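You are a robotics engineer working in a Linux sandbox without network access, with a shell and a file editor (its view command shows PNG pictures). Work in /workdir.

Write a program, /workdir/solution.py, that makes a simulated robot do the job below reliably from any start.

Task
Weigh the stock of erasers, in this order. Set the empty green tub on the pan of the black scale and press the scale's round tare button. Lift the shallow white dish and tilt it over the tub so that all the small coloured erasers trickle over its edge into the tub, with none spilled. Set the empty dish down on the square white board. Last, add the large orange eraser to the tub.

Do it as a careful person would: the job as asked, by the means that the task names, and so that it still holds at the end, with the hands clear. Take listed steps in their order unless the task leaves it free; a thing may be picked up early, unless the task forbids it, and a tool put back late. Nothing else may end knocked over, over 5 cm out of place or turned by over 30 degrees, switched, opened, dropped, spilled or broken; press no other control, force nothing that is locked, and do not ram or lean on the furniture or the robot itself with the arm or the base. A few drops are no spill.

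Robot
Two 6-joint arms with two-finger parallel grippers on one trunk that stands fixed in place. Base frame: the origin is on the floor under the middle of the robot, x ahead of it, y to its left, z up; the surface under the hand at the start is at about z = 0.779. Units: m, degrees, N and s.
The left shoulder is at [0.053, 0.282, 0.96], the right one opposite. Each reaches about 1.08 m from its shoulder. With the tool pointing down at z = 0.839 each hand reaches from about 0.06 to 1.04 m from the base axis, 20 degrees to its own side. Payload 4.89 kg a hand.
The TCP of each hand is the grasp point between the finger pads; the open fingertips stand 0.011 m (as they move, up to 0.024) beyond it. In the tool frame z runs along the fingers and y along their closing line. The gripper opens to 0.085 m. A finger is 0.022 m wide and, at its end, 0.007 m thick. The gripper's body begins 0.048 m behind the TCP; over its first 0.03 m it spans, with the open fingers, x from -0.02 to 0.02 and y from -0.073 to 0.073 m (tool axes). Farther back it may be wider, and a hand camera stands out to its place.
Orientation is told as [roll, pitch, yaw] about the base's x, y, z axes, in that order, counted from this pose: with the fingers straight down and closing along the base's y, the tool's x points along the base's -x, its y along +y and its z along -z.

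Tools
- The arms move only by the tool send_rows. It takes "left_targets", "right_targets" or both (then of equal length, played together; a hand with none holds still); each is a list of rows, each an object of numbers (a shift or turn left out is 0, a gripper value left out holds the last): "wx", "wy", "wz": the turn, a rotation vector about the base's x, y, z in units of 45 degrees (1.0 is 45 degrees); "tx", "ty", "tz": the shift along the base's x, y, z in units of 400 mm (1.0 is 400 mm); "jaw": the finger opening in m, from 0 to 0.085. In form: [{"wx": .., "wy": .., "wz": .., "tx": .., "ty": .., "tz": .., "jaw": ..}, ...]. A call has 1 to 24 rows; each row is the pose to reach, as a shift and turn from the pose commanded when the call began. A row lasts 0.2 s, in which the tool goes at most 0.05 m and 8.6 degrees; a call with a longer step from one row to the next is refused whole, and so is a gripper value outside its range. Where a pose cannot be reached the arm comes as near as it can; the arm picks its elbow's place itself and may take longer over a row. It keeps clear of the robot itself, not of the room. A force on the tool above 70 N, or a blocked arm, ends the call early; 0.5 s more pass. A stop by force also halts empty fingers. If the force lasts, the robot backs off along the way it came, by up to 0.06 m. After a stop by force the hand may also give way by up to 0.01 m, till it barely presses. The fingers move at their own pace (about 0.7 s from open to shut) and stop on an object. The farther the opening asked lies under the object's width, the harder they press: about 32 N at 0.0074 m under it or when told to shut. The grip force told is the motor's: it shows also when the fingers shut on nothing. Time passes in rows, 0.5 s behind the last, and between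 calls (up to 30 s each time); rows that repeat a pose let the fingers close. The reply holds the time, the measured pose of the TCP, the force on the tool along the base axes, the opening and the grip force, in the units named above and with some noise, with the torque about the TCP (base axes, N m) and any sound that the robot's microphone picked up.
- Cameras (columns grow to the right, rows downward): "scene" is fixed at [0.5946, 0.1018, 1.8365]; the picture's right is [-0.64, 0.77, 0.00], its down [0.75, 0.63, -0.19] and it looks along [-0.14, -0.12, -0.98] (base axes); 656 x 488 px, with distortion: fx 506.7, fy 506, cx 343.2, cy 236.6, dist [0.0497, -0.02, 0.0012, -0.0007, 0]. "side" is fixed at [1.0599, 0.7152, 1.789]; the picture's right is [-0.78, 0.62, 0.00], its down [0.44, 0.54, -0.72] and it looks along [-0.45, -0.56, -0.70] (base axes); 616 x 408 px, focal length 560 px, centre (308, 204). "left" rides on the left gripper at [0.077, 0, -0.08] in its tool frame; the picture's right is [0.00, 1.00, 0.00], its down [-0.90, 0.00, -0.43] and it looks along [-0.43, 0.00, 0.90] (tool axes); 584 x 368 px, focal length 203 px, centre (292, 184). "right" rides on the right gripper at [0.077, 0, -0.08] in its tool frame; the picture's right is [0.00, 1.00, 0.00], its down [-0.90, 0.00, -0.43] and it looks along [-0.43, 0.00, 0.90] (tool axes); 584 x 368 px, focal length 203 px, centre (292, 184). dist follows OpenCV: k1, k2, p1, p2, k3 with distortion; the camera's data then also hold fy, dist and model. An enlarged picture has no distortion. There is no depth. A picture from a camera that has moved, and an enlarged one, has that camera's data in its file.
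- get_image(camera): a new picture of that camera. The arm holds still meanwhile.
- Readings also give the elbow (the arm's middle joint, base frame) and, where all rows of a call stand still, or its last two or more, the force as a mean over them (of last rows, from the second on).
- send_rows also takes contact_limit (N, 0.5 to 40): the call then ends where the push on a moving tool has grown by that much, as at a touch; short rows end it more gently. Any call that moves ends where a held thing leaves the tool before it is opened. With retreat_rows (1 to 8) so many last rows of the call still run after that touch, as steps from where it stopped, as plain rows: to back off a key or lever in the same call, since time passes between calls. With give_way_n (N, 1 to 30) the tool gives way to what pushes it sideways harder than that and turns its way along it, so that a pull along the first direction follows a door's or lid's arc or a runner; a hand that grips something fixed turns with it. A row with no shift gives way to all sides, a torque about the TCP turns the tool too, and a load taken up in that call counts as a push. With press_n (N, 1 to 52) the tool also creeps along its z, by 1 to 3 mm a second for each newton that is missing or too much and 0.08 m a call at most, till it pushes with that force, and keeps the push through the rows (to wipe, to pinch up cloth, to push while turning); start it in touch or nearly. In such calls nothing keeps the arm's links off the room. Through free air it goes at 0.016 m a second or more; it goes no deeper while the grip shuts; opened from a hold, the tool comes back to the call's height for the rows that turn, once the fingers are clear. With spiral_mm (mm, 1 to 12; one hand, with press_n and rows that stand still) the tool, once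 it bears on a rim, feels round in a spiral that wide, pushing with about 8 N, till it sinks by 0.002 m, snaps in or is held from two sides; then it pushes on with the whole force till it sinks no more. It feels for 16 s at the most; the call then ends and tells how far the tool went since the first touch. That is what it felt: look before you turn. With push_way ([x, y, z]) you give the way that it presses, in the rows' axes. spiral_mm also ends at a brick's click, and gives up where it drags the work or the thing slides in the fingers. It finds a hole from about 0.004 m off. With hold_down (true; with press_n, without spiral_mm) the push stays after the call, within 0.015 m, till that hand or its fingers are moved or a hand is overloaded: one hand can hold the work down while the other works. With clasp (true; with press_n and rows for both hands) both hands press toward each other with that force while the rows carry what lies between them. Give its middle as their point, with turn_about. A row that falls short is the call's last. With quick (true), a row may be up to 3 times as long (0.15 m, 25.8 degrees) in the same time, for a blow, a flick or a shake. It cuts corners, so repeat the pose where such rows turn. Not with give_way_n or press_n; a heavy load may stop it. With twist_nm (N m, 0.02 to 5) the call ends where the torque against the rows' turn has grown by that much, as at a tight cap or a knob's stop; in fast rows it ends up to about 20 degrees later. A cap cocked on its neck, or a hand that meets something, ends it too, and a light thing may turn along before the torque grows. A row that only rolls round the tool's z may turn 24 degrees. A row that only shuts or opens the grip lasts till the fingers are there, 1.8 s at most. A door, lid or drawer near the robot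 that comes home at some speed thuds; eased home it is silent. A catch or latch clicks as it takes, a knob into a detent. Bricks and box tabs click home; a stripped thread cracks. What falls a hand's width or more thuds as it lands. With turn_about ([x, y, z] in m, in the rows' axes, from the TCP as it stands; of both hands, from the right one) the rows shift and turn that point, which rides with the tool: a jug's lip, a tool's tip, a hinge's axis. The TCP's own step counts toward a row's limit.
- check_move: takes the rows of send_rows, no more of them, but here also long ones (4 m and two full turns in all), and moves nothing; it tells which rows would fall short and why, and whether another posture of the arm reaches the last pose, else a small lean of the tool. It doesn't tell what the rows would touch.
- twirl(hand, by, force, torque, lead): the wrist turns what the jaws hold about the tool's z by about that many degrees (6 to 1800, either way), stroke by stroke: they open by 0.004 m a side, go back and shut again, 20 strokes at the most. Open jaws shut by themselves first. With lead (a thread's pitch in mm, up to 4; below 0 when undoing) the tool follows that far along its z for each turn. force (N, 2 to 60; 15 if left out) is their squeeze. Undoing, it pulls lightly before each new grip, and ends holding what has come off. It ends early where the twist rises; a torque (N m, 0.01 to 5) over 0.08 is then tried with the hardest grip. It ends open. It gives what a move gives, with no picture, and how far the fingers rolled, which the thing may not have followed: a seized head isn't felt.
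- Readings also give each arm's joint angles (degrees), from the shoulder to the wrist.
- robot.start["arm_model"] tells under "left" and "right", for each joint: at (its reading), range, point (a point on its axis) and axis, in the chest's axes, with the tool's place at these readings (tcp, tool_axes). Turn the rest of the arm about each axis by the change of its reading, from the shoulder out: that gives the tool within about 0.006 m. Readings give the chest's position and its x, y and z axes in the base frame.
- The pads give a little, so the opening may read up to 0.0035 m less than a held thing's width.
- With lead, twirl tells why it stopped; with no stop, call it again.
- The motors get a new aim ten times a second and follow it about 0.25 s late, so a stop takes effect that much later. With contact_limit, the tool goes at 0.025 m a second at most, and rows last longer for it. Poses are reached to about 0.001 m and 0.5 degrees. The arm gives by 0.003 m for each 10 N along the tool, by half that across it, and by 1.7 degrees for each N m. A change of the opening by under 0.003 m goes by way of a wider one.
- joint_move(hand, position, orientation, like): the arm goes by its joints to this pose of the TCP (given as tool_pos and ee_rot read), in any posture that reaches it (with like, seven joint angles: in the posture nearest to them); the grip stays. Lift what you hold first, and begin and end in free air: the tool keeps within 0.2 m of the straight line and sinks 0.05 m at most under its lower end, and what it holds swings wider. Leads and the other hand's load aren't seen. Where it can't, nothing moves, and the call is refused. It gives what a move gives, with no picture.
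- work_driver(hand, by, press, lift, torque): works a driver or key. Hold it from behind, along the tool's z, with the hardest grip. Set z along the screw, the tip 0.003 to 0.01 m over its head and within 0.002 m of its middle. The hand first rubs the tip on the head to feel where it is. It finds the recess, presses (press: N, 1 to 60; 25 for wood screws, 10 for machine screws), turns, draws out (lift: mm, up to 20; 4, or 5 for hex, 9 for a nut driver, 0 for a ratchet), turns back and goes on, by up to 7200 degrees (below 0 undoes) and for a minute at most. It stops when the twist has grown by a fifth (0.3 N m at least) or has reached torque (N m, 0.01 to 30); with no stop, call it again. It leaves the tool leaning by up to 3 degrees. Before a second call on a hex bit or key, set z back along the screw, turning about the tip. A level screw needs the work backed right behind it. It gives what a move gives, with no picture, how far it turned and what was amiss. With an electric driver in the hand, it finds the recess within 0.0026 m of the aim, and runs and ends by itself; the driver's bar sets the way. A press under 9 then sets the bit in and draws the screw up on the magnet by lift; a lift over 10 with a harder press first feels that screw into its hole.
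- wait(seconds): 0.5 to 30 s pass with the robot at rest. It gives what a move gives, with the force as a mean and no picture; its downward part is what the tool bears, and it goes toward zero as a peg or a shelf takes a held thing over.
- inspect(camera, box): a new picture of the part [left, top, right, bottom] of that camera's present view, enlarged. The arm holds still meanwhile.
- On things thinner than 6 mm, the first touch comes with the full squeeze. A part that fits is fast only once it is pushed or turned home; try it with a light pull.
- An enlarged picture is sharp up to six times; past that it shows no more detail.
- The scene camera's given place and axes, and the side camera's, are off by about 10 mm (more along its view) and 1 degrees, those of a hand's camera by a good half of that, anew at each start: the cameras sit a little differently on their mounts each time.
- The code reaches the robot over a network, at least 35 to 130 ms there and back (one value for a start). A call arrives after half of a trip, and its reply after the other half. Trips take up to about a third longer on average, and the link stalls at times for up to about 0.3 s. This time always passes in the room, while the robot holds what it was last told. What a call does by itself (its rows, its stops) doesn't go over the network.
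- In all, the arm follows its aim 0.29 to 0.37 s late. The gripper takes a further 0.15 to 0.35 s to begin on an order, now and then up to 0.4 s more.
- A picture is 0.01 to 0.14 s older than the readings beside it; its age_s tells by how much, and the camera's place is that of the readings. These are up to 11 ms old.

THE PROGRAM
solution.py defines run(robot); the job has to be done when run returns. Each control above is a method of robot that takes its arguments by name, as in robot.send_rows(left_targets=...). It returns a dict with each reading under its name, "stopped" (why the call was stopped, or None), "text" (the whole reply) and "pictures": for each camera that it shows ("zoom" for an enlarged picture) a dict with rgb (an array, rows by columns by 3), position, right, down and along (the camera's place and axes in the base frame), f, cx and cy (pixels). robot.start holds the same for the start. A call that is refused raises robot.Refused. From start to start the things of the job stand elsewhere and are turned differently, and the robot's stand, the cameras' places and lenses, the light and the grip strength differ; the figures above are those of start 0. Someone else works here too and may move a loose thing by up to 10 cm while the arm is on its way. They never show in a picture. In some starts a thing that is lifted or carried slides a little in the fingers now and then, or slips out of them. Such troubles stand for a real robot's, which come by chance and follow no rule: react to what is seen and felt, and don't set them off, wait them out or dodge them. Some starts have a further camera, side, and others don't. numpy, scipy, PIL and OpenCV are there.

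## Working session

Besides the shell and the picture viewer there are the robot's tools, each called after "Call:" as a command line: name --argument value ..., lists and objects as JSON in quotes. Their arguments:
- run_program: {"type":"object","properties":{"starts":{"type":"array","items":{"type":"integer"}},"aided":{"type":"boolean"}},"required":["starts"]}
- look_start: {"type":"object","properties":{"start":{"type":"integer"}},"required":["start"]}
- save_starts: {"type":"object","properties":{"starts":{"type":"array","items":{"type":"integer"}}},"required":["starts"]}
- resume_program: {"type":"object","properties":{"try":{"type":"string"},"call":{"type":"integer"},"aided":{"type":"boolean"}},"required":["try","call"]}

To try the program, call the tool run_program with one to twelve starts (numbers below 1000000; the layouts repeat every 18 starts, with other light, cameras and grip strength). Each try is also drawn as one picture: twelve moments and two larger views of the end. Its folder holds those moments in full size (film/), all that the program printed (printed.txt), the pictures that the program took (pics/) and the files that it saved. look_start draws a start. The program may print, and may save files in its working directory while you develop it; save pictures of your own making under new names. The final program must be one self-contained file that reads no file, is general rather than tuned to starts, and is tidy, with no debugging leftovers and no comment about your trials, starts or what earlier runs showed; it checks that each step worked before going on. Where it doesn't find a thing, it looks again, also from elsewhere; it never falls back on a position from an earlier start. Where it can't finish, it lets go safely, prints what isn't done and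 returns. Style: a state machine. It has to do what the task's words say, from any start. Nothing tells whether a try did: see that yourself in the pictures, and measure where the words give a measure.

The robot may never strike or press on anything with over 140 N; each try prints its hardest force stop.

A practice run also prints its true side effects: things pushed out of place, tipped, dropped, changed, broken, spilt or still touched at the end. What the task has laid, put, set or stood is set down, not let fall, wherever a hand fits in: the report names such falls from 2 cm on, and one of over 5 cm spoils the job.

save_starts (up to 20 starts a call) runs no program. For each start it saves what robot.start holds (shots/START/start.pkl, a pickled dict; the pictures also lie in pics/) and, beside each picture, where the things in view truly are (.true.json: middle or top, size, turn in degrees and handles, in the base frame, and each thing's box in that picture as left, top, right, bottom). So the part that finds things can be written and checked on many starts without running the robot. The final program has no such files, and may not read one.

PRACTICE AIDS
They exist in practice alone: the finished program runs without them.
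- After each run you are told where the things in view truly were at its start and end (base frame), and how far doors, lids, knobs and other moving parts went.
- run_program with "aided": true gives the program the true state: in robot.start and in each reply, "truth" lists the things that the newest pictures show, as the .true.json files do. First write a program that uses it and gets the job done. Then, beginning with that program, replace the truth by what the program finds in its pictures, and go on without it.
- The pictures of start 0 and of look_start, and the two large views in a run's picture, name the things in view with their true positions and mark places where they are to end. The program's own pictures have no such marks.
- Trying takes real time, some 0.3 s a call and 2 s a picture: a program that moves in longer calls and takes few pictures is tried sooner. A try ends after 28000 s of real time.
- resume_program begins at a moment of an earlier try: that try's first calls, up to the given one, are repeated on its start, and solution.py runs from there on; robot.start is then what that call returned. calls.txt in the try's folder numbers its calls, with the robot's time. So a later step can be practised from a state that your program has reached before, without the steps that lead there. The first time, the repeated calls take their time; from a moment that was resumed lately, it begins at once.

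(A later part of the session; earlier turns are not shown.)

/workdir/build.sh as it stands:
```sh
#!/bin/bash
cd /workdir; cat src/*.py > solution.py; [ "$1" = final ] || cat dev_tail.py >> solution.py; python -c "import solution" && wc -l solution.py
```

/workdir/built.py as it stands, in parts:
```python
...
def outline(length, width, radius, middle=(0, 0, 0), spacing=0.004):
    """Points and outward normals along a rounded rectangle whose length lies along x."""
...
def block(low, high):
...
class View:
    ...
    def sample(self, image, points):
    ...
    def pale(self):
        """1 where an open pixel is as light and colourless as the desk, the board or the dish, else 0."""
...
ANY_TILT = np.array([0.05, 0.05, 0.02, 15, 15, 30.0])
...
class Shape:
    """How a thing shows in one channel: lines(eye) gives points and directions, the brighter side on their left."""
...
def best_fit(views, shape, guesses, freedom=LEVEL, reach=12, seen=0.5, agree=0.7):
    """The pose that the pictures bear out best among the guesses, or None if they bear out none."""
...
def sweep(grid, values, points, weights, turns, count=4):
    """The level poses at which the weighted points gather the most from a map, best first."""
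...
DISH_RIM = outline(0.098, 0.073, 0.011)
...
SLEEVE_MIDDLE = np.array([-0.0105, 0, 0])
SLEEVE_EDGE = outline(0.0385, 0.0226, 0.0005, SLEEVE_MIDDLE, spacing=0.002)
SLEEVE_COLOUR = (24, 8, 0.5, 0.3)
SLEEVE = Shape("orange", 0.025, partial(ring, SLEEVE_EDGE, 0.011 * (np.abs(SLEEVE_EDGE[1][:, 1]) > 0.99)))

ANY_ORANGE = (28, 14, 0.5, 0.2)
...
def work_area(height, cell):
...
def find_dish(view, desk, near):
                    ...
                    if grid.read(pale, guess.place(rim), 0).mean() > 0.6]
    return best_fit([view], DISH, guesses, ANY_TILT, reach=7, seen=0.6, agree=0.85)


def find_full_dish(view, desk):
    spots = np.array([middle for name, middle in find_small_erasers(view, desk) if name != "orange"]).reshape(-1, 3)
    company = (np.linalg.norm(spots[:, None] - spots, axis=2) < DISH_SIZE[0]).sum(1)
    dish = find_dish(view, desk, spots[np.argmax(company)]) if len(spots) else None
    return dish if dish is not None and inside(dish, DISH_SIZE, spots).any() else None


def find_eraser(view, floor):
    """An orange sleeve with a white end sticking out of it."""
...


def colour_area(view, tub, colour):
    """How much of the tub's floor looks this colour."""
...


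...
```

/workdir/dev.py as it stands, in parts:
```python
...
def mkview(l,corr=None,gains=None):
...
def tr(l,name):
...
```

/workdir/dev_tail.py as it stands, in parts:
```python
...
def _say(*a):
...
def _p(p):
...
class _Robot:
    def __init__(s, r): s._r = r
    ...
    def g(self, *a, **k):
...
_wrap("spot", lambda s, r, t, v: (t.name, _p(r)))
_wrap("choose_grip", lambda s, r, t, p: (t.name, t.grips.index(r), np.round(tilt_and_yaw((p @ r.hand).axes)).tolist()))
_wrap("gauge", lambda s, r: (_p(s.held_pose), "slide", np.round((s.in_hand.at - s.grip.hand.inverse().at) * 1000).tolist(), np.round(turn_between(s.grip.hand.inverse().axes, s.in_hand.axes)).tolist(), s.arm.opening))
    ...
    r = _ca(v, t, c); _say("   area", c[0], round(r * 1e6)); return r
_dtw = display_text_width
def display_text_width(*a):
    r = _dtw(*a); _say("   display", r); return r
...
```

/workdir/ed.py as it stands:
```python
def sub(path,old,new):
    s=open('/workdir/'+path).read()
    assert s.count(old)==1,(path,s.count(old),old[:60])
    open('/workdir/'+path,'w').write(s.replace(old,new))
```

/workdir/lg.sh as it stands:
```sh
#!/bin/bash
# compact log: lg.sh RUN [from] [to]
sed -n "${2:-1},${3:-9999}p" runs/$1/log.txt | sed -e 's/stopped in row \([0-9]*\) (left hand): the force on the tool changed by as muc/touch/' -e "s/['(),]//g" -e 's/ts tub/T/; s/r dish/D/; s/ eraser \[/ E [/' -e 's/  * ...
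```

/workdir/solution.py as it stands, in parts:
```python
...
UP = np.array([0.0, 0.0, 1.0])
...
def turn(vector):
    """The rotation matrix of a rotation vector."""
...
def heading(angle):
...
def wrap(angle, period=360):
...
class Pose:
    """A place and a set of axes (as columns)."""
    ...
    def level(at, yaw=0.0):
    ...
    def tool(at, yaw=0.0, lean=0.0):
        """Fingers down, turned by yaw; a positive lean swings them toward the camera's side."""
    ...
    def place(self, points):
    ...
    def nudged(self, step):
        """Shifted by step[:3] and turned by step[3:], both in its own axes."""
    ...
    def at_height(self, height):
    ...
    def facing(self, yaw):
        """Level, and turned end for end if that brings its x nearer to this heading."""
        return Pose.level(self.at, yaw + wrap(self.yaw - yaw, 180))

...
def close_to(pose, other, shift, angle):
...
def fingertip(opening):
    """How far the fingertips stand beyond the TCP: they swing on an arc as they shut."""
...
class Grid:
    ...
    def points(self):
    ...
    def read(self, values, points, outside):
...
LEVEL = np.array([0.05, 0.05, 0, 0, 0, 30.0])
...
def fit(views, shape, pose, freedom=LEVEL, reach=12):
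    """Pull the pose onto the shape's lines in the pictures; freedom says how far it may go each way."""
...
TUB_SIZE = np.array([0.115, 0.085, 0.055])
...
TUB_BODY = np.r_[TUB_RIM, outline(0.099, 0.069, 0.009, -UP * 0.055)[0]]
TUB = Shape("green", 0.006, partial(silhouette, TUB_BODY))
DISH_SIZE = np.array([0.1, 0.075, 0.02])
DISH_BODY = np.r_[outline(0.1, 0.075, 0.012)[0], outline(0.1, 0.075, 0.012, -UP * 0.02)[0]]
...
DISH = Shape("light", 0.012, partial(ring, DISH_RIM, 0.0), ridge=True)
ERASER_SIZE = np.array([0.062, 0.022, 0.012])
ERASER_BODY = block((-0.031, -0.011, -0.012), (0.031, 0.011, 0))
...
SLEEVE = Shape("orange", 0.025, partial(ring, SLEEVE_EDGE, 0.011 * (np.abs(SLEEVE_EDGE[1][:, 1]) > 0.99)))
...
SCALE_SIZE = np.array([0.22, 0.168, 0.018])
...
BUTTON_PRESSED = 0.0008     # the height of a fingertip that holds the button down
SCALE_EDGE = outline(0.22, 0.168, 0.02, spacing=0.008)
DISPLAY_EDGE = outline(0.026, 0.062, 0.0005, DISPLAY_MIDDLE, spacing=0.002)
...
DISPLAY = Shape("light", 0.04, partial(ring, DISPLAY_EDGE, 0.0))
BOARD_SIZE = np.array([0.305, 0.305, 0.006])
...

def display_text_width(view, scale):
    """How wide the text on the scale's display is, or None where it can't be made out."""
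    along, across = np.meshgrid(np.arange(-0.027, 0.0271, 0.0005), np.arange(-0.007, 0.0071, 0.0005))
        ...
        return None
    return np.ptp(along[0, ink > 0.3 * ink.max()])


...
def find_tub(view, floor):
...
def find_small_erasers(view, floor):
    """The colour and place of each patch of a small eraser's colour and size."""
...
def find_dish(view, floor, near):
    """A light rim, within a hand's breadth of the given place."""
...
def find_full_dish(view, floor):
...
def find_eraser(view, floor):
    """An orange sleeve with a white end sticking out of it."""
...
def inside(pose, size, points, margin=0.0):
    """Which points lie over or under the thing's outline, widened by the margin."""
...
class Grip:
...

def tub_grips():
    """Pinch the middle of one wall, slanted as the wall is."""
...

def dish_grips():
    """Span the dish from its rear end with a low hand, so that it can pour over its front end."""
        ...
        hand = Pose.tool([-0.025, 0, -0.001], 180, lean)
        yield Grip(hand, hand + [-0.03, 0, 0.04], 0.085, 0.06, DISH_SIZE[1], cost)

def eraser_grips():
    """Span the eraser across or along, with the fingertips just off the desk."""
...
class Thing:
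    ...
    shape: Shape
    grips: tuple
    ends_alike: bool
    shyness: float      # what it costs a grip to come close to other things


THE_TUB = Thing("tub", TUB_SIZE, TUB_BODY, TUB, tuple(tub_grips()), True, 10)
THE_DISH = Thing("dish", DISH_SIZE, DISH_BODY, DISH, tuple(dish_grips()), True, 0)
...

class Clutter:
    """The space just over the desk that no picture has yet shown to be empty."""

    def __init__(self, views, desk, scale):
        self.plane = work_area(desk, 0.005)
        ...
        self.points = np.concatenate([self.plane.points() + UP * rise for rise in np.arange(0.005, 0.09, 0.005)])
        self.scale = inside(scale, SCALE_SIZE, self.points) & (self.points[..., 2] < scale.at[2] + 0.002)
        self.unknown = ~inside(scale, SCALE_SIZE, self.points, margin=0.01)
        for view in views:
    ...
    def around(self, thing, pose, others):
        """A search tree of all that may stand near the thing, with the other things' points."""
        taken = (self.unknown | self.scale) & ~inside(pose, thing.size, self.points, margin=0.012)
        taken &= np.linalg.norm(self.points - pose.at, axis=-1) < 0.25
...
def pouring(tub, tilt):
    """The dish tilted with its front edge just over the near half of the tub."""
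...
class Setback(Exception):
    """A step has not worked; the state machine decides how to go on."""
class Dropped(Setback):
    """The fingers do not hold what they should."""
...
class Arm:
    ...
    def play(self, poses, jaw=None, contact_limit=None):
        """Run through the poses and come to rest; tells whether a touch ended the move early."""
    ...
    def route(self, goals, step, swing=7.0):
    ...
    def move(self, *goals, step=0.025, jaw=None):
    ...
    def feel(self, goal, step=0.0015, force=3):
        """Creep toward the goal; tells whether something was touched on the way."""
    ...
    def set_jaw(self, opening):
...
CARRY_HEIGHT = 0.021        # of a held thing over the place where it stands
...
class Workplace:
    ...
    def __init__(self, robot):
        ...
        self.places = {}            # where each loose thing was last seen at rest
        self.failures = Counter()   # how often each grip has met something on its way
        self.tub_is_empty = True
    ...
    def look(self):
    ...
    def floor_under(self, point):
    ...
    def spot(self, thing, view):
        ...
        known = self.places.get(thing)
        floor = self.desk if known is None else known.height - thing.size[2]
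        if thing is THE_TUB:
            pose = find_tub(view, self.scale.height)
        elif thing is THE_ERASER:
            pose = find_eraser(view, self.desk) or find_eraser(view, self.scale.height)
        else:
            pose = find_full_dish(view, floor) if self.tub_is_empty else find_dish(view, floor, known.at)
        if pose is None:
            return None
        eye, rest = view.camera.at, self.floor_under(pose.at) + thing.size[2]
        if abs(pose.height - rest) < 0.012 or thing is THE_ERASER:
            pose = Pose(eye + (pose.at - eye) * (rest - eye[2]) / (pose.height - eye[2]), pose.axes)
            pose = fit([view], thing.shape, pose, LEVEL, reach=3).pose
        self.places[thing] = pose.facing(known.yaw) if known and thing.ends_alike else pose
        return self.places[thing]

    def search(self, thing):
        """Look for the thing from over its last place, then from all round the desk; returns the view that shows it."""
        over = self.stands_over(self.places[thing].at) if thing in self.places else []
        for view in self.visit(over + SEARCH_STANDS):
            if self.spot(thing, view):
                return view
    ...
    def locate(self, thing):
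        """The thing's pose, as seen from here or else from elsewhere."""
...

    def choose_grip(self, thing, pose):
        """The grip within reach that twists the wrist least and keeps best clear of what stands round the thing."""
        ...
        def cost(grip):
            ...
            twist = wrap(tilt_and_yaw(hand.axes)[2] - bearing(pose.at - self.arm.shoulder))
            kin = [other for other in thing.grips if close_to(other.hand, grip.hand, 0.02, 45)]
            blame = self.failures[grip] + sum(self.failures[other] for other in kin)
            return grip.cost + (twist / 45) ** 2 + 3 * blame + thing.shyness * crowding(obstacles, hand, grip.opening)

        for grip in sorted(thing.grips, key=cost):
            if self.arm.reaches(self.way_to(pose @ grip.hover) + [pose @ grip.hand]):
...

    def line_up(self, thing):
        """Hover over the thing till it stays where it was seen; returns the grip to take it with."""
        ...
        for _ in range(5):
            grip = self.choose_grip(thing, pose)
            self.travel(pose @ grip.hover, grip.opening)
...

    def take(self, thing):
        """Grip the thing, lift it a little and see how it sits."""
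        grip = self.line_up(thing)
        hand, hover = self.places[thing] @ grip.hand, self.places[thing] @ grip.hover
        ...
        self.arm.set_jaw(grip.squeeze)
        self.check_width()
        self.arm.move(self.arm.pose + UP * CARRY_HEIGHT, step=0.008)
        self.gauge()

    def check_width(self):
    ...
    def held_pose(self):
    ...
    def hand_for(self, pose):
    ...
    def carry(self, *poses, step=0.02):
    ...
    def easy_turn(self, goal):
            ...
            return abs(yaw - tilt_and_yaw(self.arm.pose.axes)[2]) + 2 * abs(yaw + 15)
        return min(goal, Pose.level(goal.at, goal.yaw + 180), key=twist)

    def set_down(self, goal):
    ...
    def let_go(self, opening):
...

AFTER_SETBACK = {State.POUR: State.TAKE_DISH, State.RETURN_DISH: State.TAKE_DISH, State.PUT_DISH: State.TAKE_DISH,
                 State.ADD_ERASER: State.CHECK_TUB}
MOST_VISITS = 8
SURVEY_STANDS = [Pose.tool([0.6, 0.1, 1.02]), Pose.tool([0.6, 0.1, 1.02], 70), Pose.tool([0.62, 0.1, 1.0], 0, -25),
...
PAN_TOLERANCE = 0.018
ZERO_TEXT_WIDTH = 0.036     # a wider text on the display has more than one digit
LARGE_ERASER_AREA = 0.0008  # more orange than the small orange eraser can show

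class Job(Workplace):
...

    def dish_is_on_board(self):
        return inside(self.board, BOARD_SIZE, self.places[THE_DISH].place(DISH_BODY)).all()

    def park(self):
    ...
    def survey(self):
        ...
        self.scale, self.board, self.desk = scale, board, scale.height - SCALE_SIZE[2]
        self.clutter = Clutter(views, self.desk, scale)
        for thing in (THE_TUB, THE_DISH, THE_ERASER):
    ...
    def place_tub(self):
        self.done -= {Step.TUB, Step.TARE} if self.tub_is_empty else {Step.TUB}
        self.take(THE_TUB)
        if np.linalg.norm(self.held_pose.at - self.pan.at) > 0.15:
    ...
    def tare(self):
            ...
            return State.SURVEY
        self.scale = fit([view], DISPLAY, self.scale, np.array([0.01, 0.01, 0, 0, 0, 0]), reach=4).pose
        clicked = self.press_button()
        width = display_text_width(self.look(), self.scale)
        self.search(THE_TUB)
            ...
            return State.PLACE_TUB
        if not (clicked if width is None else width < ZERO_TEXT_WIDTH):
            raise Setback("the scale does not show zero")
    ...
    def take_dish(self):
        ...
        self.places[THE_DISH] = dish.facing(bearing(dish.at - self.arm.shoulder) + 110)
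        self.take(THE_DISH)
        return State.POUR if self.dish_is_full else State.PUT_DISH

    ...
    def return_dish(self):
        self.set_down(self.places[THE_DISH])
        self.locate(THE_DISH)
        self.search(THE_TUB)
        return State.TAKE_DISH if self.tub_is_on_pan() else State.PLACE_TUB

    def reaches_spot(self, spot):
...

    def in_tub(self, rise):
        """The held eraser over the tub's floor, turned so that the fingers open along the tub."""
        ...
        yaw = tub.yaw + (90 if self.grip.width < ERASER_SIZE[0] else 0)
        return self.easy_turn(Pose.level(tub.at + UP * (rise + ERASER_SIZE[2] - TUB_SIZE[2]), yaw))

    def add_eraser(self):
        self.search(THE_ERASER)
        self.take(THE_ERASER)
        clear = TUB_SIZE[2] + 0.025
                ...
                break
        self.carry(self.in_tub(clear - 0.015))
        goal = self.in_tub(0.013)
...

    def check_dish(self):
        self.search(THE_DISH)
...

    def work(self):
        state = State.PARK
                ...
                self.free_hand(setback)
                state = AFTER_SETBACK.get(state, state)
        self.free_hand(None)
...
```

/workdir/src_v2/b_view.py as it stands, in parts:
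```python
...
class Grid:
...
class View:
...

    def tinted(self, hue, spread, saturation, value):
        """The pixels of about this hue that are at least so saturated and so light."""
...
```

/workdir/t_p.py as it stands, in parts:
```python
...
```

```bash
cd /workdir && cat > e2.py <<'EOF'
from ed import sub
A,D,P,W,J=('src/'+x+'.py' for x in ('a_head','d_things','e_plan','g_work','h_job'))
sub(A,'''        """Level, and turned end for end if that brings its x nearer to this heading."""
        return Pose.level(self.at, yaw + wrap(self.yaw - yaw, 180))''','''        """Turned end for end, if that brings its x nearer to this heading."""
        return self if abs(wrap(self.yaw - yaw)) <= 90 else self.nudged([0, 0, 0, 0, 0, 180])''')
sub(D,'''    spots = np.array([middle for name, middle in find_small_erasers(view, desk) if name != "orange"]).reshape(-1, 3)
    company = (np.linalg.norm(spots[:, None] - spots, axis=2) < DISH_SIZE[0]).sum(1)
    dish = find_dish(view, desk, spots[np.argmax(company)]) if len(spots) else None
    return dish if dish is not None and inside(dish, DISH_SIZE, spots).any() else None
''','''    """The dish, near the place where the most colours of small erasers come together."""
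    patches = find_small_erasers(view, desk)
    spots = np.array([middle for _, middle in patches])
    company = [len({name for name, middle in patches if np.linalg.norm(middle - spot) < 0.08}) for spot in spots]
    dish = find_dish(view, desk, spots[np.argmax(company)]) if patches else None
    return dish if dish is not None and inside(dish, DISH_SIZE, spots).any() else None
''')
s=open(P).read()
a=s.index('def tub_grips'); b=s.index('def dish_grips')
s=s[:a].rstrip('\n')+'''
    shyness: float = 10  # what it costs to come close to other things


def wall_grips(size, depth, slant, opening, width, leans):
    """Pinch the middle of one wall from above, slanted as the wall is, with the fingertips so deep under the rim."""
    for quarter, side, (cost, lean) in product(range(4), (-90, 90), enumerate(leans)):
        out = heading(90 * quarter)
        upright = Pose.tool(out * (size[quarter % 2] - width) / 2 + UP * (fingertip(0) - depth), 90 * quarter + side, lean)
        hand = Pose(upright.at, turn(np.cross(UP, out) * slant) @ upright.axes)
        yield Grip(hand, hand + UP * 0.075, opening, 0.0, width, 2 * cost)


'''+s[b:]
open(P,'w').write(s)
sub(P,'def dish_grips','def pouring_grips')
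sub(P,'DISH_SIZE[1], cost)','DISH_SIZE[1], cost, shyness=0)')
sub(P,'''    grips: tuple
    ends_alike: bool
    shyness: float      # what it costs a grip to come close to other things
''','''    ends_alike: bool
''')
s=open(P).read()
a=s.index('THE_TUB ='); b=s.index('class Clutter')
s=s[:a]+'''THE_TUB = Thing("tub", TUB_SIZE, TUB_BODY, TUB, ends_alike=True)
THE_DISH = Thing("dish", DISH_SIZE, DISH_BODY, DISH, ends_alike=True)
THE_ERASER = Thing("large eraser", ERASER_SIZE, ERASER_BODY, SLEEVE, ends_alike=False)

TUB_GRIPS = tuple(wall_grips(TUB_SIZE, depth=0.03, slant=5.5, opening=0.04, width=0.003, leans=(-25, -5)))
RIM_GRIPS = tuple(wall_grips(DISH_SIZE, depth=0.009, slant=0, opening=0.016, width=0.002, leans=(0,)))
POURING_GRIPS = tuple(pouring_grips())
ERASER_GRIPS = tuple(eraser_grips())


'''+s[b:]
open(P,'w').write(s)
sub(P,'def __init__(self, views, desk, scale):','def __init__(self, views, desk, scale, board):')
sub(P,'''        self.scale = inside(scale, SCALE_SIZE, self.points) & (self.points[..., 2] < scale.at[2] + 0.002)
''','''        self.solid = np.any([inside(slab, size, self.points) & (self.points[..., 2] < slab.height + 0.002)
                             for slab, size in ((scale, SCALE_SIZE), (board, BOARD_SIZE))], 0)
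''')
sub(P,'(self.unknown | self.scale)','(self.unknown | self.solid)')
sub(J,'Clutter(views, self.desk, scale)','Clutter(views, self.desk, scale, board)')

sub(W,'''        self.failures = Counter()''','''        self.homes = {}             # where it was seen first
        self.failures = Counter()''')
s=open(W).read()
a=s.index('        floor = self.desk if known is None'); b=s.index('    def search')
s=s[:a]+'''        if thing is THE_TUB:
            pose = find_tub(view, self.scale.height)
        elif thing is THE_ERASER:
            pose = find_eraser(view, self.desk) or find_eraser(view, self.scale.height)
        else:
            pose = known and find_dish(view, self.desk, known.at)
            pose = pose or (find_full_dish(view, self.desk) if self.tub_is_empty else None)
        if pose is None:
            return None
        eye, rest = view.camera.at, self.floor_under(pose.at) + thing.size[2]
        if thing is THE_ERASER or (abs(pose.height - rest) < 0.012 and pose.tilt < 6):
            pose = Pose.level(eye + (pose.at - eye) * (rest - eye[2]) / (pose.height - eye[2]), pose.yaw)
            pose = fit([view], thing.shape, pose, LEVEL, reach=3).pose
        elif thing is THE_DISH:
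            pose = fit([view], DISH, pose, 3 * ANY_TILT, reach=3).pose
        self.places[thing] = pose.facing(known.yaw) if known and thing.ends_alike else pose
        self.homes.setdefault(thing, self.places[thing])
        return self.places[thing]

'''+s[b:]
open(W,'w').write(s)
sub(W,'def choose_grip(self, thing, pose):','def choose_grip(self, thing, pose, grips):')
sub(W,'for other in thing.grips if','for other in grips if')
sub(W,'thing.shyness * crowding','grip.shyness * crowding')
sub(W,'sorted(thing.grips, key=cost)','sorted(grips, key=cost)')
sub(W,'def line_up(self, thing):','def line_up(self, thing, grips):')
sub(W,'self.choose_grip(thing, pose)','self.choose_grip(thing, pose, grips)')
sub(W,'def take(self, thing):','def take(self, thing, grips):')
sub(W,'self.line_up(thing)','self.line_up(thing, grips)')
sub(W,'''        self.check_width()
        self.arm.move(self.arm.pose + UP * CARRY_HEIGHT''','''        self.check_width()
        self.failures.clear()
        self.arm.move(self.arm.pose + UP * CARRY_HEIGHT''')
sub(W,'min(goal, Pose.level(goal.at, goal.yaw + 180), key=twist)','min(goal, goal.facing(goal.yaw + 180), key=twist)')

sub(J,'self.take(THE_TUB)','self.take(THE_TUB, TUB_GRIPS)')
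sub(J,'self.take(THE_ERASER)','self.take(THE_ERASER, ERASER_GRIPS)')
sub(J,'''        self.take(THE_DISH)
''','''        self.take(THE_DISH, POURING_GRIPS if self.dish_is_full else RIM_GRIPS)
''')
sub(J,'''        self.set_down(self.places[THE_DISH])
        self.locate(THE_DISH)
        self.search(THE_TUB)
        return State.TAKE_DISH if self.tub_is_on_pan() else State.PLACE_TUB
''','''        """Bring the full dish back to where it first stood, from the hand or from where it has come to lie."""
        if self.held is None:
            self.search(THE_DISH)
            if not self.dish_is_home():
                self.take(THE_DISH, RIM_GRIPS)
        if self.held is not None:
            self.set_down(self.easy_turn(self.homes[THE_DISH]))
            self.locate(THE_DISH)
        if not self.dish_is_home():
            raise Setback("the dish does not stand where it stood at first")
        self.search(THE_TUB)
        if not self.tub_is_on_pan():
            return State.PLACE_TUB
        return State.TARE if self.tub_is_empty else State.TAKE_DISH
''')
sub(J,'''    def dish_is_on_board(self):
        return inside(self.board, BOARD_SIZE, self.places[THE_DISH].place(DISH_BODY)).all()
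''','''    def dish_is_home(self):
        home = self.homes[THE_DISH]
        return close_to(self.places[THE_DISH].facing(home.yaw), home, 0.02, 10)

    def dish_is_on_board(self):
        dish = self.places[THE_DISH]
        return dish.tilt < 1 and inside(self.board, BOARD_SIZE, dish.place(DISH_BODY)).all()
''')
sub(J,'''AFTER_SETBACK = {State.POUR: State.TAKE_DISH, State.RETURN_DISH: State.TAKE_DISH, State.PUT_DISH: State.TAKE_DISH,
                 State.ADD_ERASER: State.CHECK_TUB}
''','')
sub(J,'''    def work(self):''','''    def after_setback(self, state):
        if state in (State.TAKE_DISH, State.POUR, State.PUT_DISH):
            return State.RETURN_DISH if self.dish_is_full else State.TAKE_DISH
        return State.CHECK_TUB if state is State.ADD_ERASER else state

    def work(self):''')
sub(J,'AFTER_SETBACK.get(state, state)','self.after_setback(state)')
sub(J,'''        self.scale = fit([view], DISPLAY''','''        if Step.TARE in self.done and shows_zero(view, self.scale):
            return State.TAKE_DISH
        self.done.discard(Step.TARE)
        self.scale = fit([view], DISPLAY''')
sub(J,'width = display_text_width(self.look(), self.scale)','zero = shows_zero(self.look(), self.scale)')
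sub(J,'if not (clicked if width is None else width < ZERO_TEXT_WIDTH):','if not (clicked if zero is None else zero):')
sub(J,'''ZERO_TEXT_WIDTH = 0.036     # a wider text on the display has more than one digit
''','')
sub(D,'''def display_text_width(view, scale):
    """How wide the text on the scale's display is, or None where it can't be made out."""''','''def shows_zero(view, scale):
    """Whether the text on the scale's display is as short as a zero's, or None where it can't be made out."""''')
sub(D,'return np.ptp(along[0, ink > 0.3 * ink.max()])','return np.ptp(along[0, ink > 0.3 * ink.max()]) < ZERO_TEXT_WIDTH')
sub(D,'''SCALE_EDGE =''','''ZERO_TEXT_WIDTH = 0.036     # a wider text on the display has a sign or a second digit
SCALE_EDGE =''')

sub(J,'''    def in_tub(self, rise):''','''    def in_tub(self, rise, shift=0.0):''')
sub(J,'Pose.level(tub.at + UP * (rise + ERASER_SIZE[2] - TUB_SIZE[2]), yaw)','Pose.level(tub.place([shift, 0, rise + ERASER_SIZE[2] - TUB_SIZE[2]]), yaw)')
s=open(J).read()
a=s.index('        self.carry(self.in_tub(clear - 0.015))'); b=s.index('    def check_dish')
s=s[:a]+'''        self.lower_into_tub()
        self.let_go(self.grip.width + 0.009)
        return State.CHECK_TUB

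'''+s[b:]
s=s.replace('''    def add_eraser(self):''','''    def lower_into_tub(self):
        """Feel down to the small erasers; where one stands high, try beside it before settling for its top."""
        over = TUB_SIZE[2] + 0.01
        for shift, depth in ((0, 0.015), (0.016, 0.015), (-0.016, 0.015), (0, 0.002)):
            self.carry(self.in_tub(over, shift))
            self.arm.feel(self.hand_for(self.in_tub(0.013, shift)), step=0.0025)
            if self.held_pose.height < self.places[THE_TUB].height - depth:
                return
            self.carry(self.in_tub(over, shift))
        raise Setback("the hand does not fit into the tub")

    def add_eraser(self):''')
open(J,'w').write(s)
T='dev_tail.py'
sub(T,'lambda s, r, t, p: (t.name, t.grips.index(r),','lambda s, r, t, p, g: (t.name, len(g), g.index(r),')
sub(T,'''_dtw = display_text_width
def display_text_width(*a):''','''_dtw = shows_zero
def shows_zero(*a):''')
EOF
python e2.py; cat > dev_drop.py <<'EOF'

# deliberate drop of the dish (development only)
_pour = Job.pour
def _dropping(self):
    if self.visits[State.POUR] > 1: return _pour(self)
    share = np.random.default_rng(int(abs(self.mount[0]) * 1e7)).uniform(0.35, 1.0) * _MOST
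    tub = self.places[THE_TUB].facing(self.pan.yaw)
    self.carry(self.held_pose.at_height(pouring(tub, 0).height + 0.005), step=0.012)
    way = self.arm.route([self.hand_for(pouring(tub, 0))], 0.02)
    self.arm.play(way[:max(1, round(share * len(way)))])
    _say("== drop at", round(share, 2), _p(self.held_pose))
    self.arm.set_jaw(0.085)
    raise Dropped("test")
Job.pour = _dropping
_MOST = 0.9
EOF
./build.sh; cat dev_drop.py >> solution.py
```

```text
1362 solution.py
```

Call:
run_program --starts '[330,331,332,333]' --aided true

```text
start 330: the program ran to its end; ended at 333 s after 191 calls; force stops 0; side effects: none; picture: runs/015_start330/film.png
truly, at the start (base frame, m): small parts tub middle [0.722, -0.171, 0.812], turned -10.0 degrees; kitchen scale pan top [0.708, 0.18, 0.778], turned -90.0 degrees; kitchen scale tare button middle [0.604, 0.125, 0.779], slid to -0.0 (shut 0.0, open 0.002); eraser dish middle [0.47, 0.18, 0.77], turned -90.0 degrees; small block eraser middle [0.458, 0.2, 0.768], turned -90.0 degrees; small block eraser middle [0.458, 0.16, 0.768], turned -90.0 degrees; small block eraser middle [0.484, 0.2, 0.768], turned -90.0 degrees; small block eraser middle [0.484, 0.16, 0.768], turned -90.0 degrees; square work board middle [0.661, -0.101, 0.782], turned -89.0 degrees; eraser middle [0.898, 0.275, 0.766], turned -97.0 degrees; shavings bin middle [0.46, 0.403, 0.859], turned -96.0 degrees; electric pencil sharpener middle [0.473, 0.391, 0.84], turned -96.0 degrees; small barrel plug middle [0.464, 0.337, 0.781], turned -6.0 degrees; sticky note middle [0.65, -0.102, 0.785], turned -84.0 degrees; sharpened pencil middle [0.609, -0.055, 0.789], turned -174.0 degrees; kitchen scale middle [0.69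, 0.18, 0.769], turned -90.0 degrees
truly, at the end (base frame, m): small parts tub middle [0.708, 0.18, 0.805], turned -102.0 degrees; kitchen scale pan top [0.708, 0.18, 0.778], turned -90.0 degrees; kitchen scale tare button middle [0.604, 0.125, 0.779], slid to -0.0 (shut 0.0, open 0.002); eraser dish middle [0.69, -0.173, 0.795], turned -158.0 degrees; small block eraser middle [0.694, 0.174, 0.786], turned -101.0 degrees; small block eraser middle [0.701, 0.205, 0.786], turned 78.0 degrees; small block eraser middle [0.717, 0.17, 0.786], turned -103.0 degrees; small block eraser middle [0.725, 0.202, 0.786], turned 77.0 degrees; square work board middle [0.661, -0.101, 0.782], turned -89.0 degrees; eraser middle [0.731, 0.175, 0.796], turned -102.0 degrees; sticky note middle [0.65, -0.102, 0.785], turned -84.0 degrees; sharpened pencil middle [0.609, -0.055, 0.789], turned -174.0 degrees; sharpened pencil middle [0.606, -0.034, 0.789], turned -176.0 degrees; unsharpened pencil middle [0.624, -0.014, 0.789], turned -177.0 degrees; unsharpened pencil middle [0.624, -0.006, 0.789], turned -177.0 degrees; unsharpened pencil middle [0.625, 0.003, 0.789], turned -177.0 degrees
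truly, parts that move: kitchen scale tare button slides from 0 (shut) to 2 (open) mm: -0 at the start, -0 to 1.5 on the way, -0 at the end; clamp lever turns from -3 (shut) to 75 (open) degrees: -0.5 at the start, -0.5 to -0.5 on the way, -0.5 at the end
POUR: test
Done.

start 331: the program ran to its end; ended at 279 s after 156 calls; force stops 0; side effects: none; picture: runs/015_start331/film.png
truly, at the start (base frame, m): small parts tub middle [0.673, -0.244, 0.812], turned -100.0 degrees; kitchen scale pan top [0.708, 0.13, 0.778], turned -90.0 degrees; kitchen scale tare button middle [0.604, 0.075, 0.779], slid to -0.0 (shut 0.0, open 0.002); eraser dish middle [0.47, 0.13, 0.77], turned -90.0 degrees; small block eraser middle [0.458, 0.15, 0.768], turned -90.0 degrees; small block eraser middle [0.458, 0.11, 0.768], turned -90.0 degrees; small block eraser middle [0.484, 0.15, 0.768], turned -90.0 degrees; small block eraser middle [0.484, 0.11, 0.768], turned -90.0 degrees; square work board middle [0.661, -0.151, 0.782], turned -89.0 degrees; eraser middle [0.915, 0.168, 0.766], turned -62.0 degrees; electric pencil sharpener middle [0.473, 0.341, 0.84], turned -96.0 degrees; steel ruler middle [0.453, -0.121, 0.78], turned -90.0 degrees; sharpened pencil middle [0.609, -0.105, 0.789], turned -174.0 degrees; sticky note middle [0.65, -0.152, 0.785], turned -84.0 degrees; sharpened pencil middle [0.606, -0.084, 0.789], turned -176.0 degrees; unsharpened pencil middle [0.624, -0.064, 0.789], turned -177.0 degrees
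truly, at the end (base frame, m): small parts tub middle [0.707, 0.13, 0.805], turned -110.0 degrees; kitchen scale pan top [0.708, 0.13, 0.778], turned -90.0 degrees; kitchen scale tare button middle [0.604, 0.075, 0.779], slid to -0.0 (shut 0.0, open 0.002); eraser dish middle [0.689, -0.222, 0.795], turned -161.0 degrees; small block eraser middle [0.688, 0.127, 0.786], turned -111.0 degrees; small block eraser middle [0.7, 0.161, 0.786], turned 67.0 degrees; small block eraser middle [0.708, 0.119, 0.786], turned -111.0 degrees; small block eraser middle [0.717, 0.156, 0.786], turned 68.0 degrees; square work board middle [0.661, -0.151, 0.782], turned -89.0 degrees; eraser middle [0.708, 0.129, 0.797], turned -21.0 degrees; sticky note middle [0.65, -0.152, 0.785], turned -84.0 degrees; sharpened pencil middle [0.609, -0.105, 0.789], turned -174.0 degrees; sharpened pencil middle [0.606, -0.084, 0.789], turned -176.0 degrees; unsharpened pencil middle [0.624, -0.064, 0.789], turned -177.0 degrees; unsharpened pencil middle [0.624, -0.056, 0.789], turned -177.0 degrees; unsharpened pencil middle [0.625, -0.047, 0.789], turned -177.0 degrees
truly, parts that move: kitchen scale tare button slides from 0 (shut) to 2 (open) mm: -0 at the start, -0 to 1.5 on the way, -0 at the end; clamp lever turns from -3 (shut) to 75 (open) degrees: -0.5 at the start, -0.5 to -0.5 on the way, -0.5 at the end
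POUR: test
Done.

start 332: the program ran to its end; ended at 772 s after 419 calls; force stops 0; side effects: eraser dish tipped; picture: runs/015_start332/film.png
truly, at the start (base frame, m): small parts tub middle [0.696, -0.2, 0.812], turned -130.0 degrees; kitchen scale pan top [0.708, 0.18, 0.778], turned -90.0 degrees; kitchen scale tare button middle [0.604, 0.125, 0.779], slid to -0.0 (shut 0.0, open 0.002); eraser dish middle [0.47, 0.18, 0.77], turned -90.0 degrees; small block eraser middle [0.458, 0.2, 0.768], turned -90.0 degrees; small block eraser middle [0.458, 0.16, 0.768], turned -90.0 degrees; small block eraser middle [0.484, 0.2, 0.768], turned -90.0 degrees; small block eraser middle [0.484, 0.16, 0.768], turned -90.0 degrees; square work board middle [0.661, -0.101, 0.782], turned -89.0 degrees; eraser middle [0.882, 0.23, 0.766], turned -100.0 degrees; shavings bin middle [0.46, 0.403, 0.859], turned -96.0 degrees; electric pencil sharpener middle [0.473, 0.391, 0.84], turned -96.0 degrees
truly, at the end (base frame, m): small parts tub middle [0.71, 0.186, 0.805], turned -102.0 degrees; kitchen scale pan top [0.708, 0.18, 0.778], turned -90.0 degrees; kitchen scale tare button middle [0.604, 0.125, 0.779], slid to -0.0 (shut 0.0, open 0.002); eraser dish middle [0.649, 0.092, 0.804], turned -91.0 degrees; small block eraser middle [0.629, 0.066, 0.785], turned -87.0 degrees; small block eraser middle [0.635, 0.072, 0.779], turned -91.0 degrees; small block eraser middle [0.654, 0.092, 0.802], turned -69.0 degrees; small block eraser middle [0.661, 0.071, 0.779], turned -91.0 degrees; square work board middle [0.661, -0.101, 0.782], turned -89.0 degrees; eraser middle [0.882, 0.23, 0.766], turned -100.0 degrees; unsharpened pencil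 middle [0.621, 0.012, 0.789], turned -177.0 degrees; unsharpened pencil middle [0.624, -0.006, 0.789], turned -177.0 degrees; unsharpened pencil middle [0.625, 0.003, 0.789], turned -177.0 degrees; unsharpened pencil middle [0.624, -0.014, 0.789], turned -177.0 degrees; sharpened pencil middle [0.606, -0.034, 0.789], turned -176.0 degrees; unsharpened pencil middle [0.619, 0.032, 0.789], turned -176.0 degrees
truly, parts that move: kitchen scale tare button slides from 0 (shut) to 2 (open) mm: -0 at the start, -0 to 1.4 on the way, -0 at the end; clamp lever turns from -3 (shut) to 75 (open) degrees: -0.5 at the start, -0.5 to -0.5 on the way, -0.5 at the end
POUR: test
RETURN_DISH: the dish does not stay where it was seen
RETURN_DISH: the dish does not stay where it was seen
RETURN_DISH: the dish does not stay where it was seen
RETURN_DISH: the fingers are 0.0000 apart, so the dish is not held right
RETURN_DISH: the dish does not stay where it was seen
RETURN_DISH: the arm fell short of its aim
RETURN_DISH: the dish does not stay where it was seen
RETURN_DISH: the dish does not stay where it was seen
Not done: pour the small erasers into the tub; set the dish on the board; add the large eraser

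start 333: the program ran to its end; ended at 279 s after 159 calls; force stops 0; side effects: none; picture: runs/015_start333/film.png
truly, at the start (base frame, m): small parts tub middle [0.648, -0.2, 0.812], turned -152.0 degrees; kitchen scale pan top [0.658, 0.18, 0.778], turned -90.0 degrees; kitchen scale tare button middle [0.554, 0.125, 0.779], slid to -0.0 (shut 0.0, open 0.002); eraser dish middle [0.42, 0.18, 0.77], turned -90.0 degrees; small block eraser middle [0.408, 0.2, 0.768], turned -90.0 degrees; small block eraser middle [0.408, 0.16, 0.768], turned -90.0 degrees; small block eraser middle [0.434, 0.2, 0.768], turned -90.0 degrees; small block eraser middle [0.434, 0.16, 0.768], turned -90.0 degrees; square work board middle [0.611, -0.101, 0.782], turned -89.0 degrees; eraser middle [0.852, 0.221, 0.766], turned -77.0 degrees; electric pencil sharpener middle [0.423, 0.391, 0.84], turned -96.0 degrees; kitchen scale middle [0.64, 0.18, 0.769], turned -90.0 degrees; small barrel plug middle [0.414, 0.337, 0.781], turned -6.0 degrees; sharpener lead middle [0.498, 0.472, 0.771]; sticky note middle [0.6, -0.102, 0.785], turned -84.0 degrees; sharpened pencil middle [0.559, -0.055, 0.789], turned -174.0 degrees
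truly, at the end (base frame, m): small parts tub middle [0.656, 0.179, 0.805], turned -105.0 degrees; kitchen scale pan top [0.658, 0.18, 0.778], turned -90.0 degrees; kitchen scale tare button middle [0.554, 0.125, 0.779], slid to -0.0 (shut 0.0, open 0.002); eraser dish middle [0.639, -0.173, 0.795], turned -160.0 degrees; small block eraser middle [0.64, 0.173, 0.786], turned -105.0 degrees; small block eraser middle [0.653, 0.21, 0.786], turned 75.0 degrees; small block eraser middle [0.665, 0.167, 0.786], turned -104.0 degrees; small block eraser middle [0.672, 0.197, 0.786], turned 78.0 degrees; square work board middle [0.611, -0.101, 0.782], turned -89.0 degrees; eraser middle [0.656, 0.179, 0.797], turned -15.0 degrees; sticky note middle [0.6, -0.102, 0.785], turned -84.0 degrees; sharpened pencil middle [0.559, -0.055, 0.789], turned -174.0 degrees; sharpened pencil middle [0.556, -0.034, 0.789], turned -176.0 degrees; unsharpened pencil middle [0.574, -0.014, 0.789], turned -177.0 degrees; unsharpened pencil middle [0.574, -0.006, 0.789], turned -177.0 degrees; unsharpened pencil middle [0.575, 0.003, 0.789], turned -177.0 degrees
truly, parts that move: kitchen scale tare button slides from 0 (shut) to 2 (open) mm: -0 at the start, -0 to 1.4 on the way, -0 at the end; clamp lever turns from -3 (shut) to 75 (open) degrees: -0.5 at the start, -0.5 to -0.5 on the way, -0.5 at the end
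POUR: it slipped out of the fingers
POUR: it slipped out of the fingers
Done.
```

```bash
cd /workdir; for r in 330 331 332 333; do echo "#### $r"; ./lg.sh 015_start$r | grep -A9 -E "drop at|left the tool" | grep -E "drop at|left the|pic|spot|choose|gauge" | head -7 | sed 's/T \[[^;]*;//; s/E \[[^;]*;//; s/stopped in row.*comman\?//' | cut -c1-110; done; python t_p.py $(for r in 330 331 332 333; do echo 015_start$r:$(grep -A8 -E "drop at|left the tool" runs/015_start$r/log.txt | grep -m1 " pic " | awk '{print $3}'); done)
```

```text
#### 330
 111.5 == drop at 0.65 [0.616 0.1272 0.8631] y81 t0
 123.1 pic 17  D [0.614 0.122 0.79] y-97.0 t4; 
 123.1 spot dish [0.6147 0.1227 0.7981] y83 t0
 123.1 choose_grip dish 8 0 [0.0 0.0 -7.0]
 127.1 pic 18  D [0.614 0.122 0.79] y-97.0 t4; 
 127.1 spot dish [0.6157 0.1227 0.7981] y83 t0
#### 331
 114.2 == drop at 0.47 [0.5633 0.0971 0.8642] y81 t0
 125.8 pic 17  D [0.54 0.096 0.77] y-90.0 t0; 
 125.8 spot dish [0.5392 0.0967 0.7804] y90 t0
 125.8 choose_grip dish 8 0 [0.0 0.0 -0.0]
 130.4 pic 18  D [0.54 0.096 0.77] y-90.0 t0; 
 130.4 spot dish [0.5385 0.0966 0.7804] y90 t0
 142.0 pic 19  D [0.539 0.096 0.791] y-91.0 t0; 
#### 332
 112.4 == drop at 0.86 [0.6535 0.1167 0.862] y80 t0
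 124.4 pic 17  D [0.649 0.09 0.804] y-91.0 t49; 
 124.4 spot dish [0.5755 0.0268 0.8163] y-2 t13
 124.4 choose_grip dish 8 2 [12.0 6.0 -3.0]
 128.9 pic 18  D [0.649 0.09 0.804] y-91.0 t49; 
 128.9 spot dish [0.5766 -0.0012 0.8046] y4 t10
 128.9 choose_grip dish 8 2 [10.0 -2.0 5.0]
#### 333
 106.2 stop  [] [0.4186 0.1555 0.8634] [0.4 -0.5 0.4]
 118.3 pic 17  D [0.419 0.173 0.77] y-92.0 t0; 
 118.3 spot dish [0.4187 0.1742 0.7803] y88 t0
 122.6 pic 18  D [0.419 0.173 0.77] y-92.0 t0; 
 122.6 spot tub [0.6542 0.1799 0.8333] y75 t0
 126.1 pic 19  D [0.419 0.173 0.77] y-92.0 t0; 
 144.0 stop  [] [0.418 0.1482 0.8636] [-1.6 -0.5 -0.6]
```

View /workdir/v/a.png

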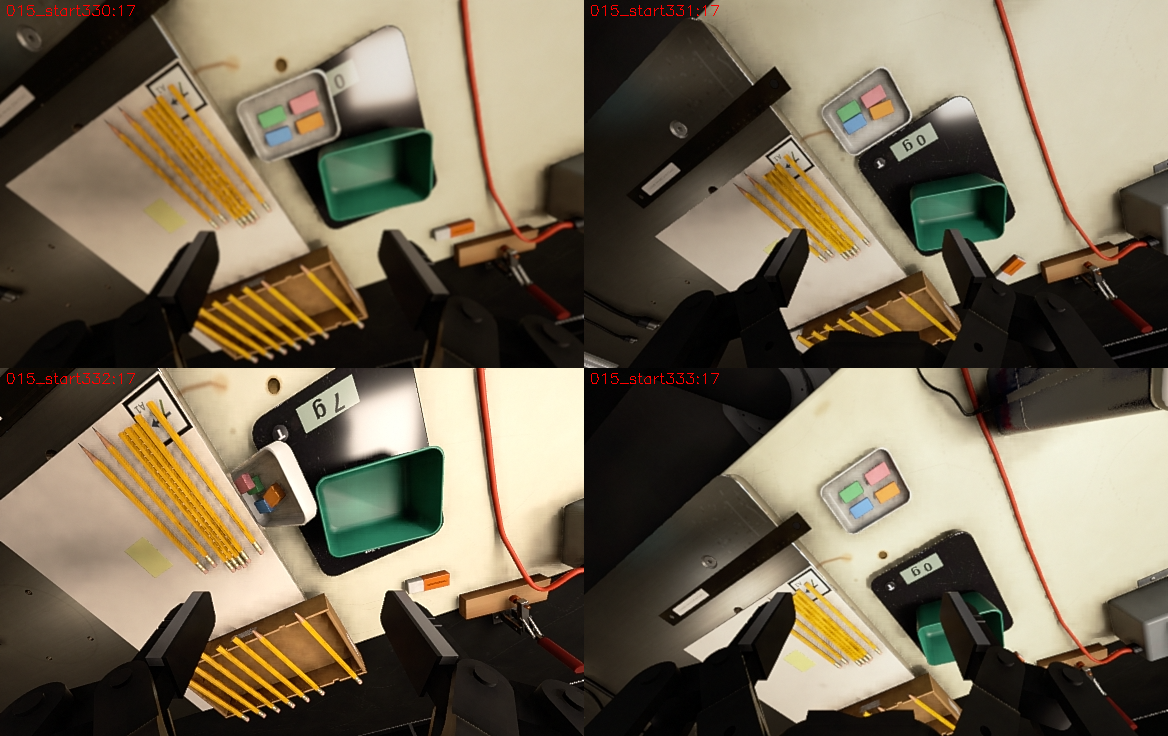

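```bash
cd /workdir && cat > t_x.py <<'EOF'
from t_show import *
import S
T=[];F=[]
def score(v,q):
    a=[]
    for k in (1,0.9):
        P=q.place(DISH_RIM[0]*k)[None]; a.append(v.sample(v.pale(),P).sum()/v.sample(v.open,P).sum())
    return a
for r in ['015_start332','015_start330','014_start317','014_start234','013_start240','013_start222','013_start232','013_start25','014_start245']:
    L=pickle.load(open('runs/'+r+'/log.pkl','rb')); n=0
    for i,l in enumerate(L):
        t=tr(l,'eraser dish')
        if i<7 or l['held'] or not t or l['tag'] not in('take_dish','put_dish','check_dish','return_dish'): continue
        n+=1
        if n>9: break
        v=mkview(l); q=find_dish(v,0.76,np.array(t['centre'])+[0,-0.03,0])
        if q: (T if np.linalg.norm((q.at-t['centre'])[:2])<0.01 else F).append(score(v,q))
print(len(T),np.round(np.percentile(T,[0,10,50],axis=0),2).tolist()); print(np.round(F,2).tolist())
EOF
python t_x.py
```

```text
40 [[0.94, 0.49], [1.0, 0.6], [1.0, 0.71]]
[[0.6399999856948853, 0.46000000834465027], [0.36000001430511475, 0.6000000238418579], [0.800000011920929, 0.3700000047683716]]
```

```bash
cd /workdir && cat > e2.py <<'EOF'
from ed import sub
A,D,P,W,J=('src/'+x+'.py' for x in ('a_head','d_things','e_plan','g_work','h_job'))
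sub(D,'''    return best_fit([view], DISH, guesses, ANY_TILT, reach=7, seen=0.6, agree=0.85)
''','''    dish = best_fit([view], DISH, guesses, ANY_TILT, reach=7, seen=0.6, agree=0.85)
    return dish if dish is not None and view.mean(view.pale(), dish.place(rim)) > 0.88 else None
''')
sub('src/b_view.py','''    def tinted(''','''    def mean(self, image, points):
        """The image's mean over those of the points that are in view."""
        return self.sample(image * self.open, points[None]).sum() / max(self.sample(self.open, points[None]).sum(), 1)

    def tinted(''')
sub(D,'''SLEEVE_COLOUR = (24, 8, 0.5, 0.3)
SLEEVE = Shape("orange", 0.025, partial(ring, SLEEVE_EDGE, 0.011 * (np.abs(SLEEVE_EDGE[1][:, 1]) > 0.99)))
''','''SLEEVE_SIDE_EDGE = tuple(part[SLEEVE_EDGE[0][:, 1] > 0.006] for part in SLEEVE_EDGE)
SLEEVE_COLOUR = (25, 10, 0.5, 0.3)
SLEEVE, SLEEVE_SIDE = (Shape("orange", 0.025, partial(ring, edge, 0.011 * (np.abs(edge[1][:, 1]) > 0.99)))
                       for edge in (SLEEVE_EDGE, SLEEVE_SIDE_EDGE))
''')
s=open(D).read()
a=s.index('def find_eraser'); b=s.index('def colour_area')
s=s[:a]+'''def sleeve_guesses(view, grid):
    """Poses of the eraser on the orange patches that fit its sleeve best, each turned both ways."""
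    orange = view.sample(view.channels["orange"] * view.open * view.tinted(*SLEEVE_COLOUR), grid.points())
    body = np.concatenate([outline(0.032, width, 0.001)[0] for width in (0.004, 0.014)])
    border = outline(0.05, 0.036, 0.001)[0]
    weights = np.r_[np.ones(len(body)), -np.ones(len(border))]
    return [(middle + UP * ERASER_SIZE[2] / 2).nudged([0, 0, 0, 0, 0, yaw]).nudged([*-SLEEVE_MIDDLE, 0, 0, 0])
            for middle in sweep(grid, orange, np.r_[body, border], weights, range(0, 180, 10)) for yaw in (0, 180)]


def toward_white_end(view, pose):
    """The sleeve's pose with x toward the eraser's bare white end, or None where neither end shows one."""
    bare = outline(0.012, 0.006, 0.001, (0.02, 0.006, 0))[0]
    ends = {0: (pose, bare), 1: (pose.nudged([*2 * SLEEVE_MIDDLE, 0, 0, 180]), bare * [1, -1, 1])}
    white = [view.mean((view.channels["white"] + 1) * view.pale(), end.place(patch)) for end, patch in ends.values()]
    return ends[np.argmax(white)][0] if max(white) > 0.6 and abs(white[0] - white[1]) > 0.02 else None


def find_eraser(view, floor):
    """An orange sleeve with a white end sticking out of it."""
    guesses = sleeve_guesses(view, work_area(floor + ERASER_SIZE[2] / 2, 0.002))
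    sleeves = (best_fit([view], SLEEVE, [guess], LEVEL, reach=10, seen=0.8, agree=0.85) for guess in guesses)
    return next(filter(None, (toward_white_end(view, sleeve) for sleeve in sleeves if sleeve)), None)


def find_eraser_side(view, desk, near):
    """One long side of the eraser with bare desk beside it, as when it lies half under something or on its edge."""
    beside = block((-0.025, 0.018, -0.012), (0.005, 0.021, 0))
    guesses = sleeve_guesses(view, Grid.around([*near[:2], desk + ERASER_SIZE[2] / 2], 0.15, 0.002))
    sides = (best_fit([view], SLEEVE_SIDE, [guess.nudged([0, -0.005, 0, 0, 0, 0])], LEVEL, reach=6, seen=0.9, agree=0.85)
             for guess in guesses)
    sides = (side for side in sides if side and view.mean(view.pale(), side.place(beside)) > 0.7)
    return next(filter(None, (toward_white_end(view, side) for side in sides)), None)


'''+s[b:]
s=s.replace("ends = {0: (pose, bare), 1: (pose.nudged([*2 * SLEEVE_MIDDLE, 0, 0, 180]), bare * [1, -1, 1])}","ends, patches = [pose, pose.nudged([*2 * SLEEVE_MIDDLE, 0, 0, 180])], [bare, bare * [1, -1, 1]]")
s=s.replace("for end, patch in ends.values()]","for end, patch in zip(ends, patches)]").replace("ends[np.argmax(white)][0]","ends[np.argmax(white)]")
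open(D,'w').write(s)
EOF
python e2.py; cat > t_er.py <<'EOF'
from t_show import *
from multiprocessing import Pool
def job(r):
    L=pickle.load(open(r+'/log.pkl','rb')); raw=[mkview(l,np.zeros(6),np.ones(3)) for l in L[:7]]; g=white_balance(raw)
    if len(L)<8: return []
    m=L[7]['mount']; out=[]; last=None
    for i,l in enumerate(L[:48]):
        t=tr(l,'eraser')
        if t and t['centre'][2]<0.768: last=truth(l,'large eraser')
        if l['held'] or last is None or (i>6 and l['tag'] not in('add_eraser','check_tub')): continue
        v=mkview(l,m,g); p=truth(l,'large eraser') or last
        seen=(v.sample(v.open,p.place(ERASER_BODY)[None])>0.9).mean(); t0=time.time()
        q=find_eraser(v,0.76) or find_eraser(v,0.778); kind=1
        if q is None: q=find_eraser_side(v,0.76,last.at); kind=2
        e=[np.nan]*3 if q is None else [*(q.at-p.at)[:2]*1000,wrap(q.yaw-p.yaw)]
        out.append((r[5:],i,l['tag'],seen*(p.height<0.775),np.linalg.norm(p.at-v.camera.at),kind if q else 0,time.time()-t0,*e))
    return out
R=sorted(glob.glob('runs/009*')+glob.glob('runs/01*'))
if len(sys.argv)>1: R=[r for r in R if any(a in r for a in sys.argv[1:])]
O=sum(Pool(2).map(job,R),[]); A=np.array([o[3:] for o in O]); print(len(A),'time',A[:,3].mean())
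for tag in('survey','add_eraser','check_tub'):
    k=np.array([o[2]==tag for o in O])&(A[:,0]>0.99); print(tag,k.sum(),'none/whole/side',np.bincount(A[k,2].astype(int),minlength=3))
for kind in(1,2): print(kind,np.round(np.nanpercentile(np.abs(A[A[:,2]==kind,4:]),[50,95],axis=0),1).tolist())
print('bad',[(o[0][9:],o[1],o[5],np.round(o[7:]).tolist()) for o in O if np.hypot(*o[7:9])>6 or abs(o[9])>12][:25])
print('miss',[(o[0][9:],o[1]) for o in O if o[5]==0 and o[3]>0.99 and o[2]=='add_eraser'])
print('202',[(o[1],o[5],np.round(o[7:]).tolist()) for o in O if '202' in o[0] and o[1]>29 and o[5]])
EOF
python t_er.py
```

```text
365 time 0.9661989022607673
survey 152 none/whole/side [  7 145   0]
add_eraser 75 none/whole/side [ 7 65  3]
check_tub 34 none/whole/side [ 7 23  4]
1 [[0.5, 0.6, 0.8], [1.9, 2.4, 4.6]]
2 [[2.2, 0.7, 1.7], [4.3, 2.2, 3.5]]
bad [('232', 27, 1, [-8.0, -19.0, 178.0]), ('25', 35, 1, [-10.0, 19.0, 178.0])]
miss [('202', 34), ('202', 35), ('202', 38), ('202', 42), ('202', 43), ('202', 44), ('202', 47)]
202 [(30, 2, [-3.0, -1.0, -3.0]), (31, 2, [-2.0, -1.0, -2.0]), (33, 2, [-2.0, -1.0, -1.0]), (36, 2, [-2.0, -0.0, -3.0]), (40, 2, [-2.0, -0.0, -0.0]), (45, 2, [-3.0, -1.0, -3.0])]
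```

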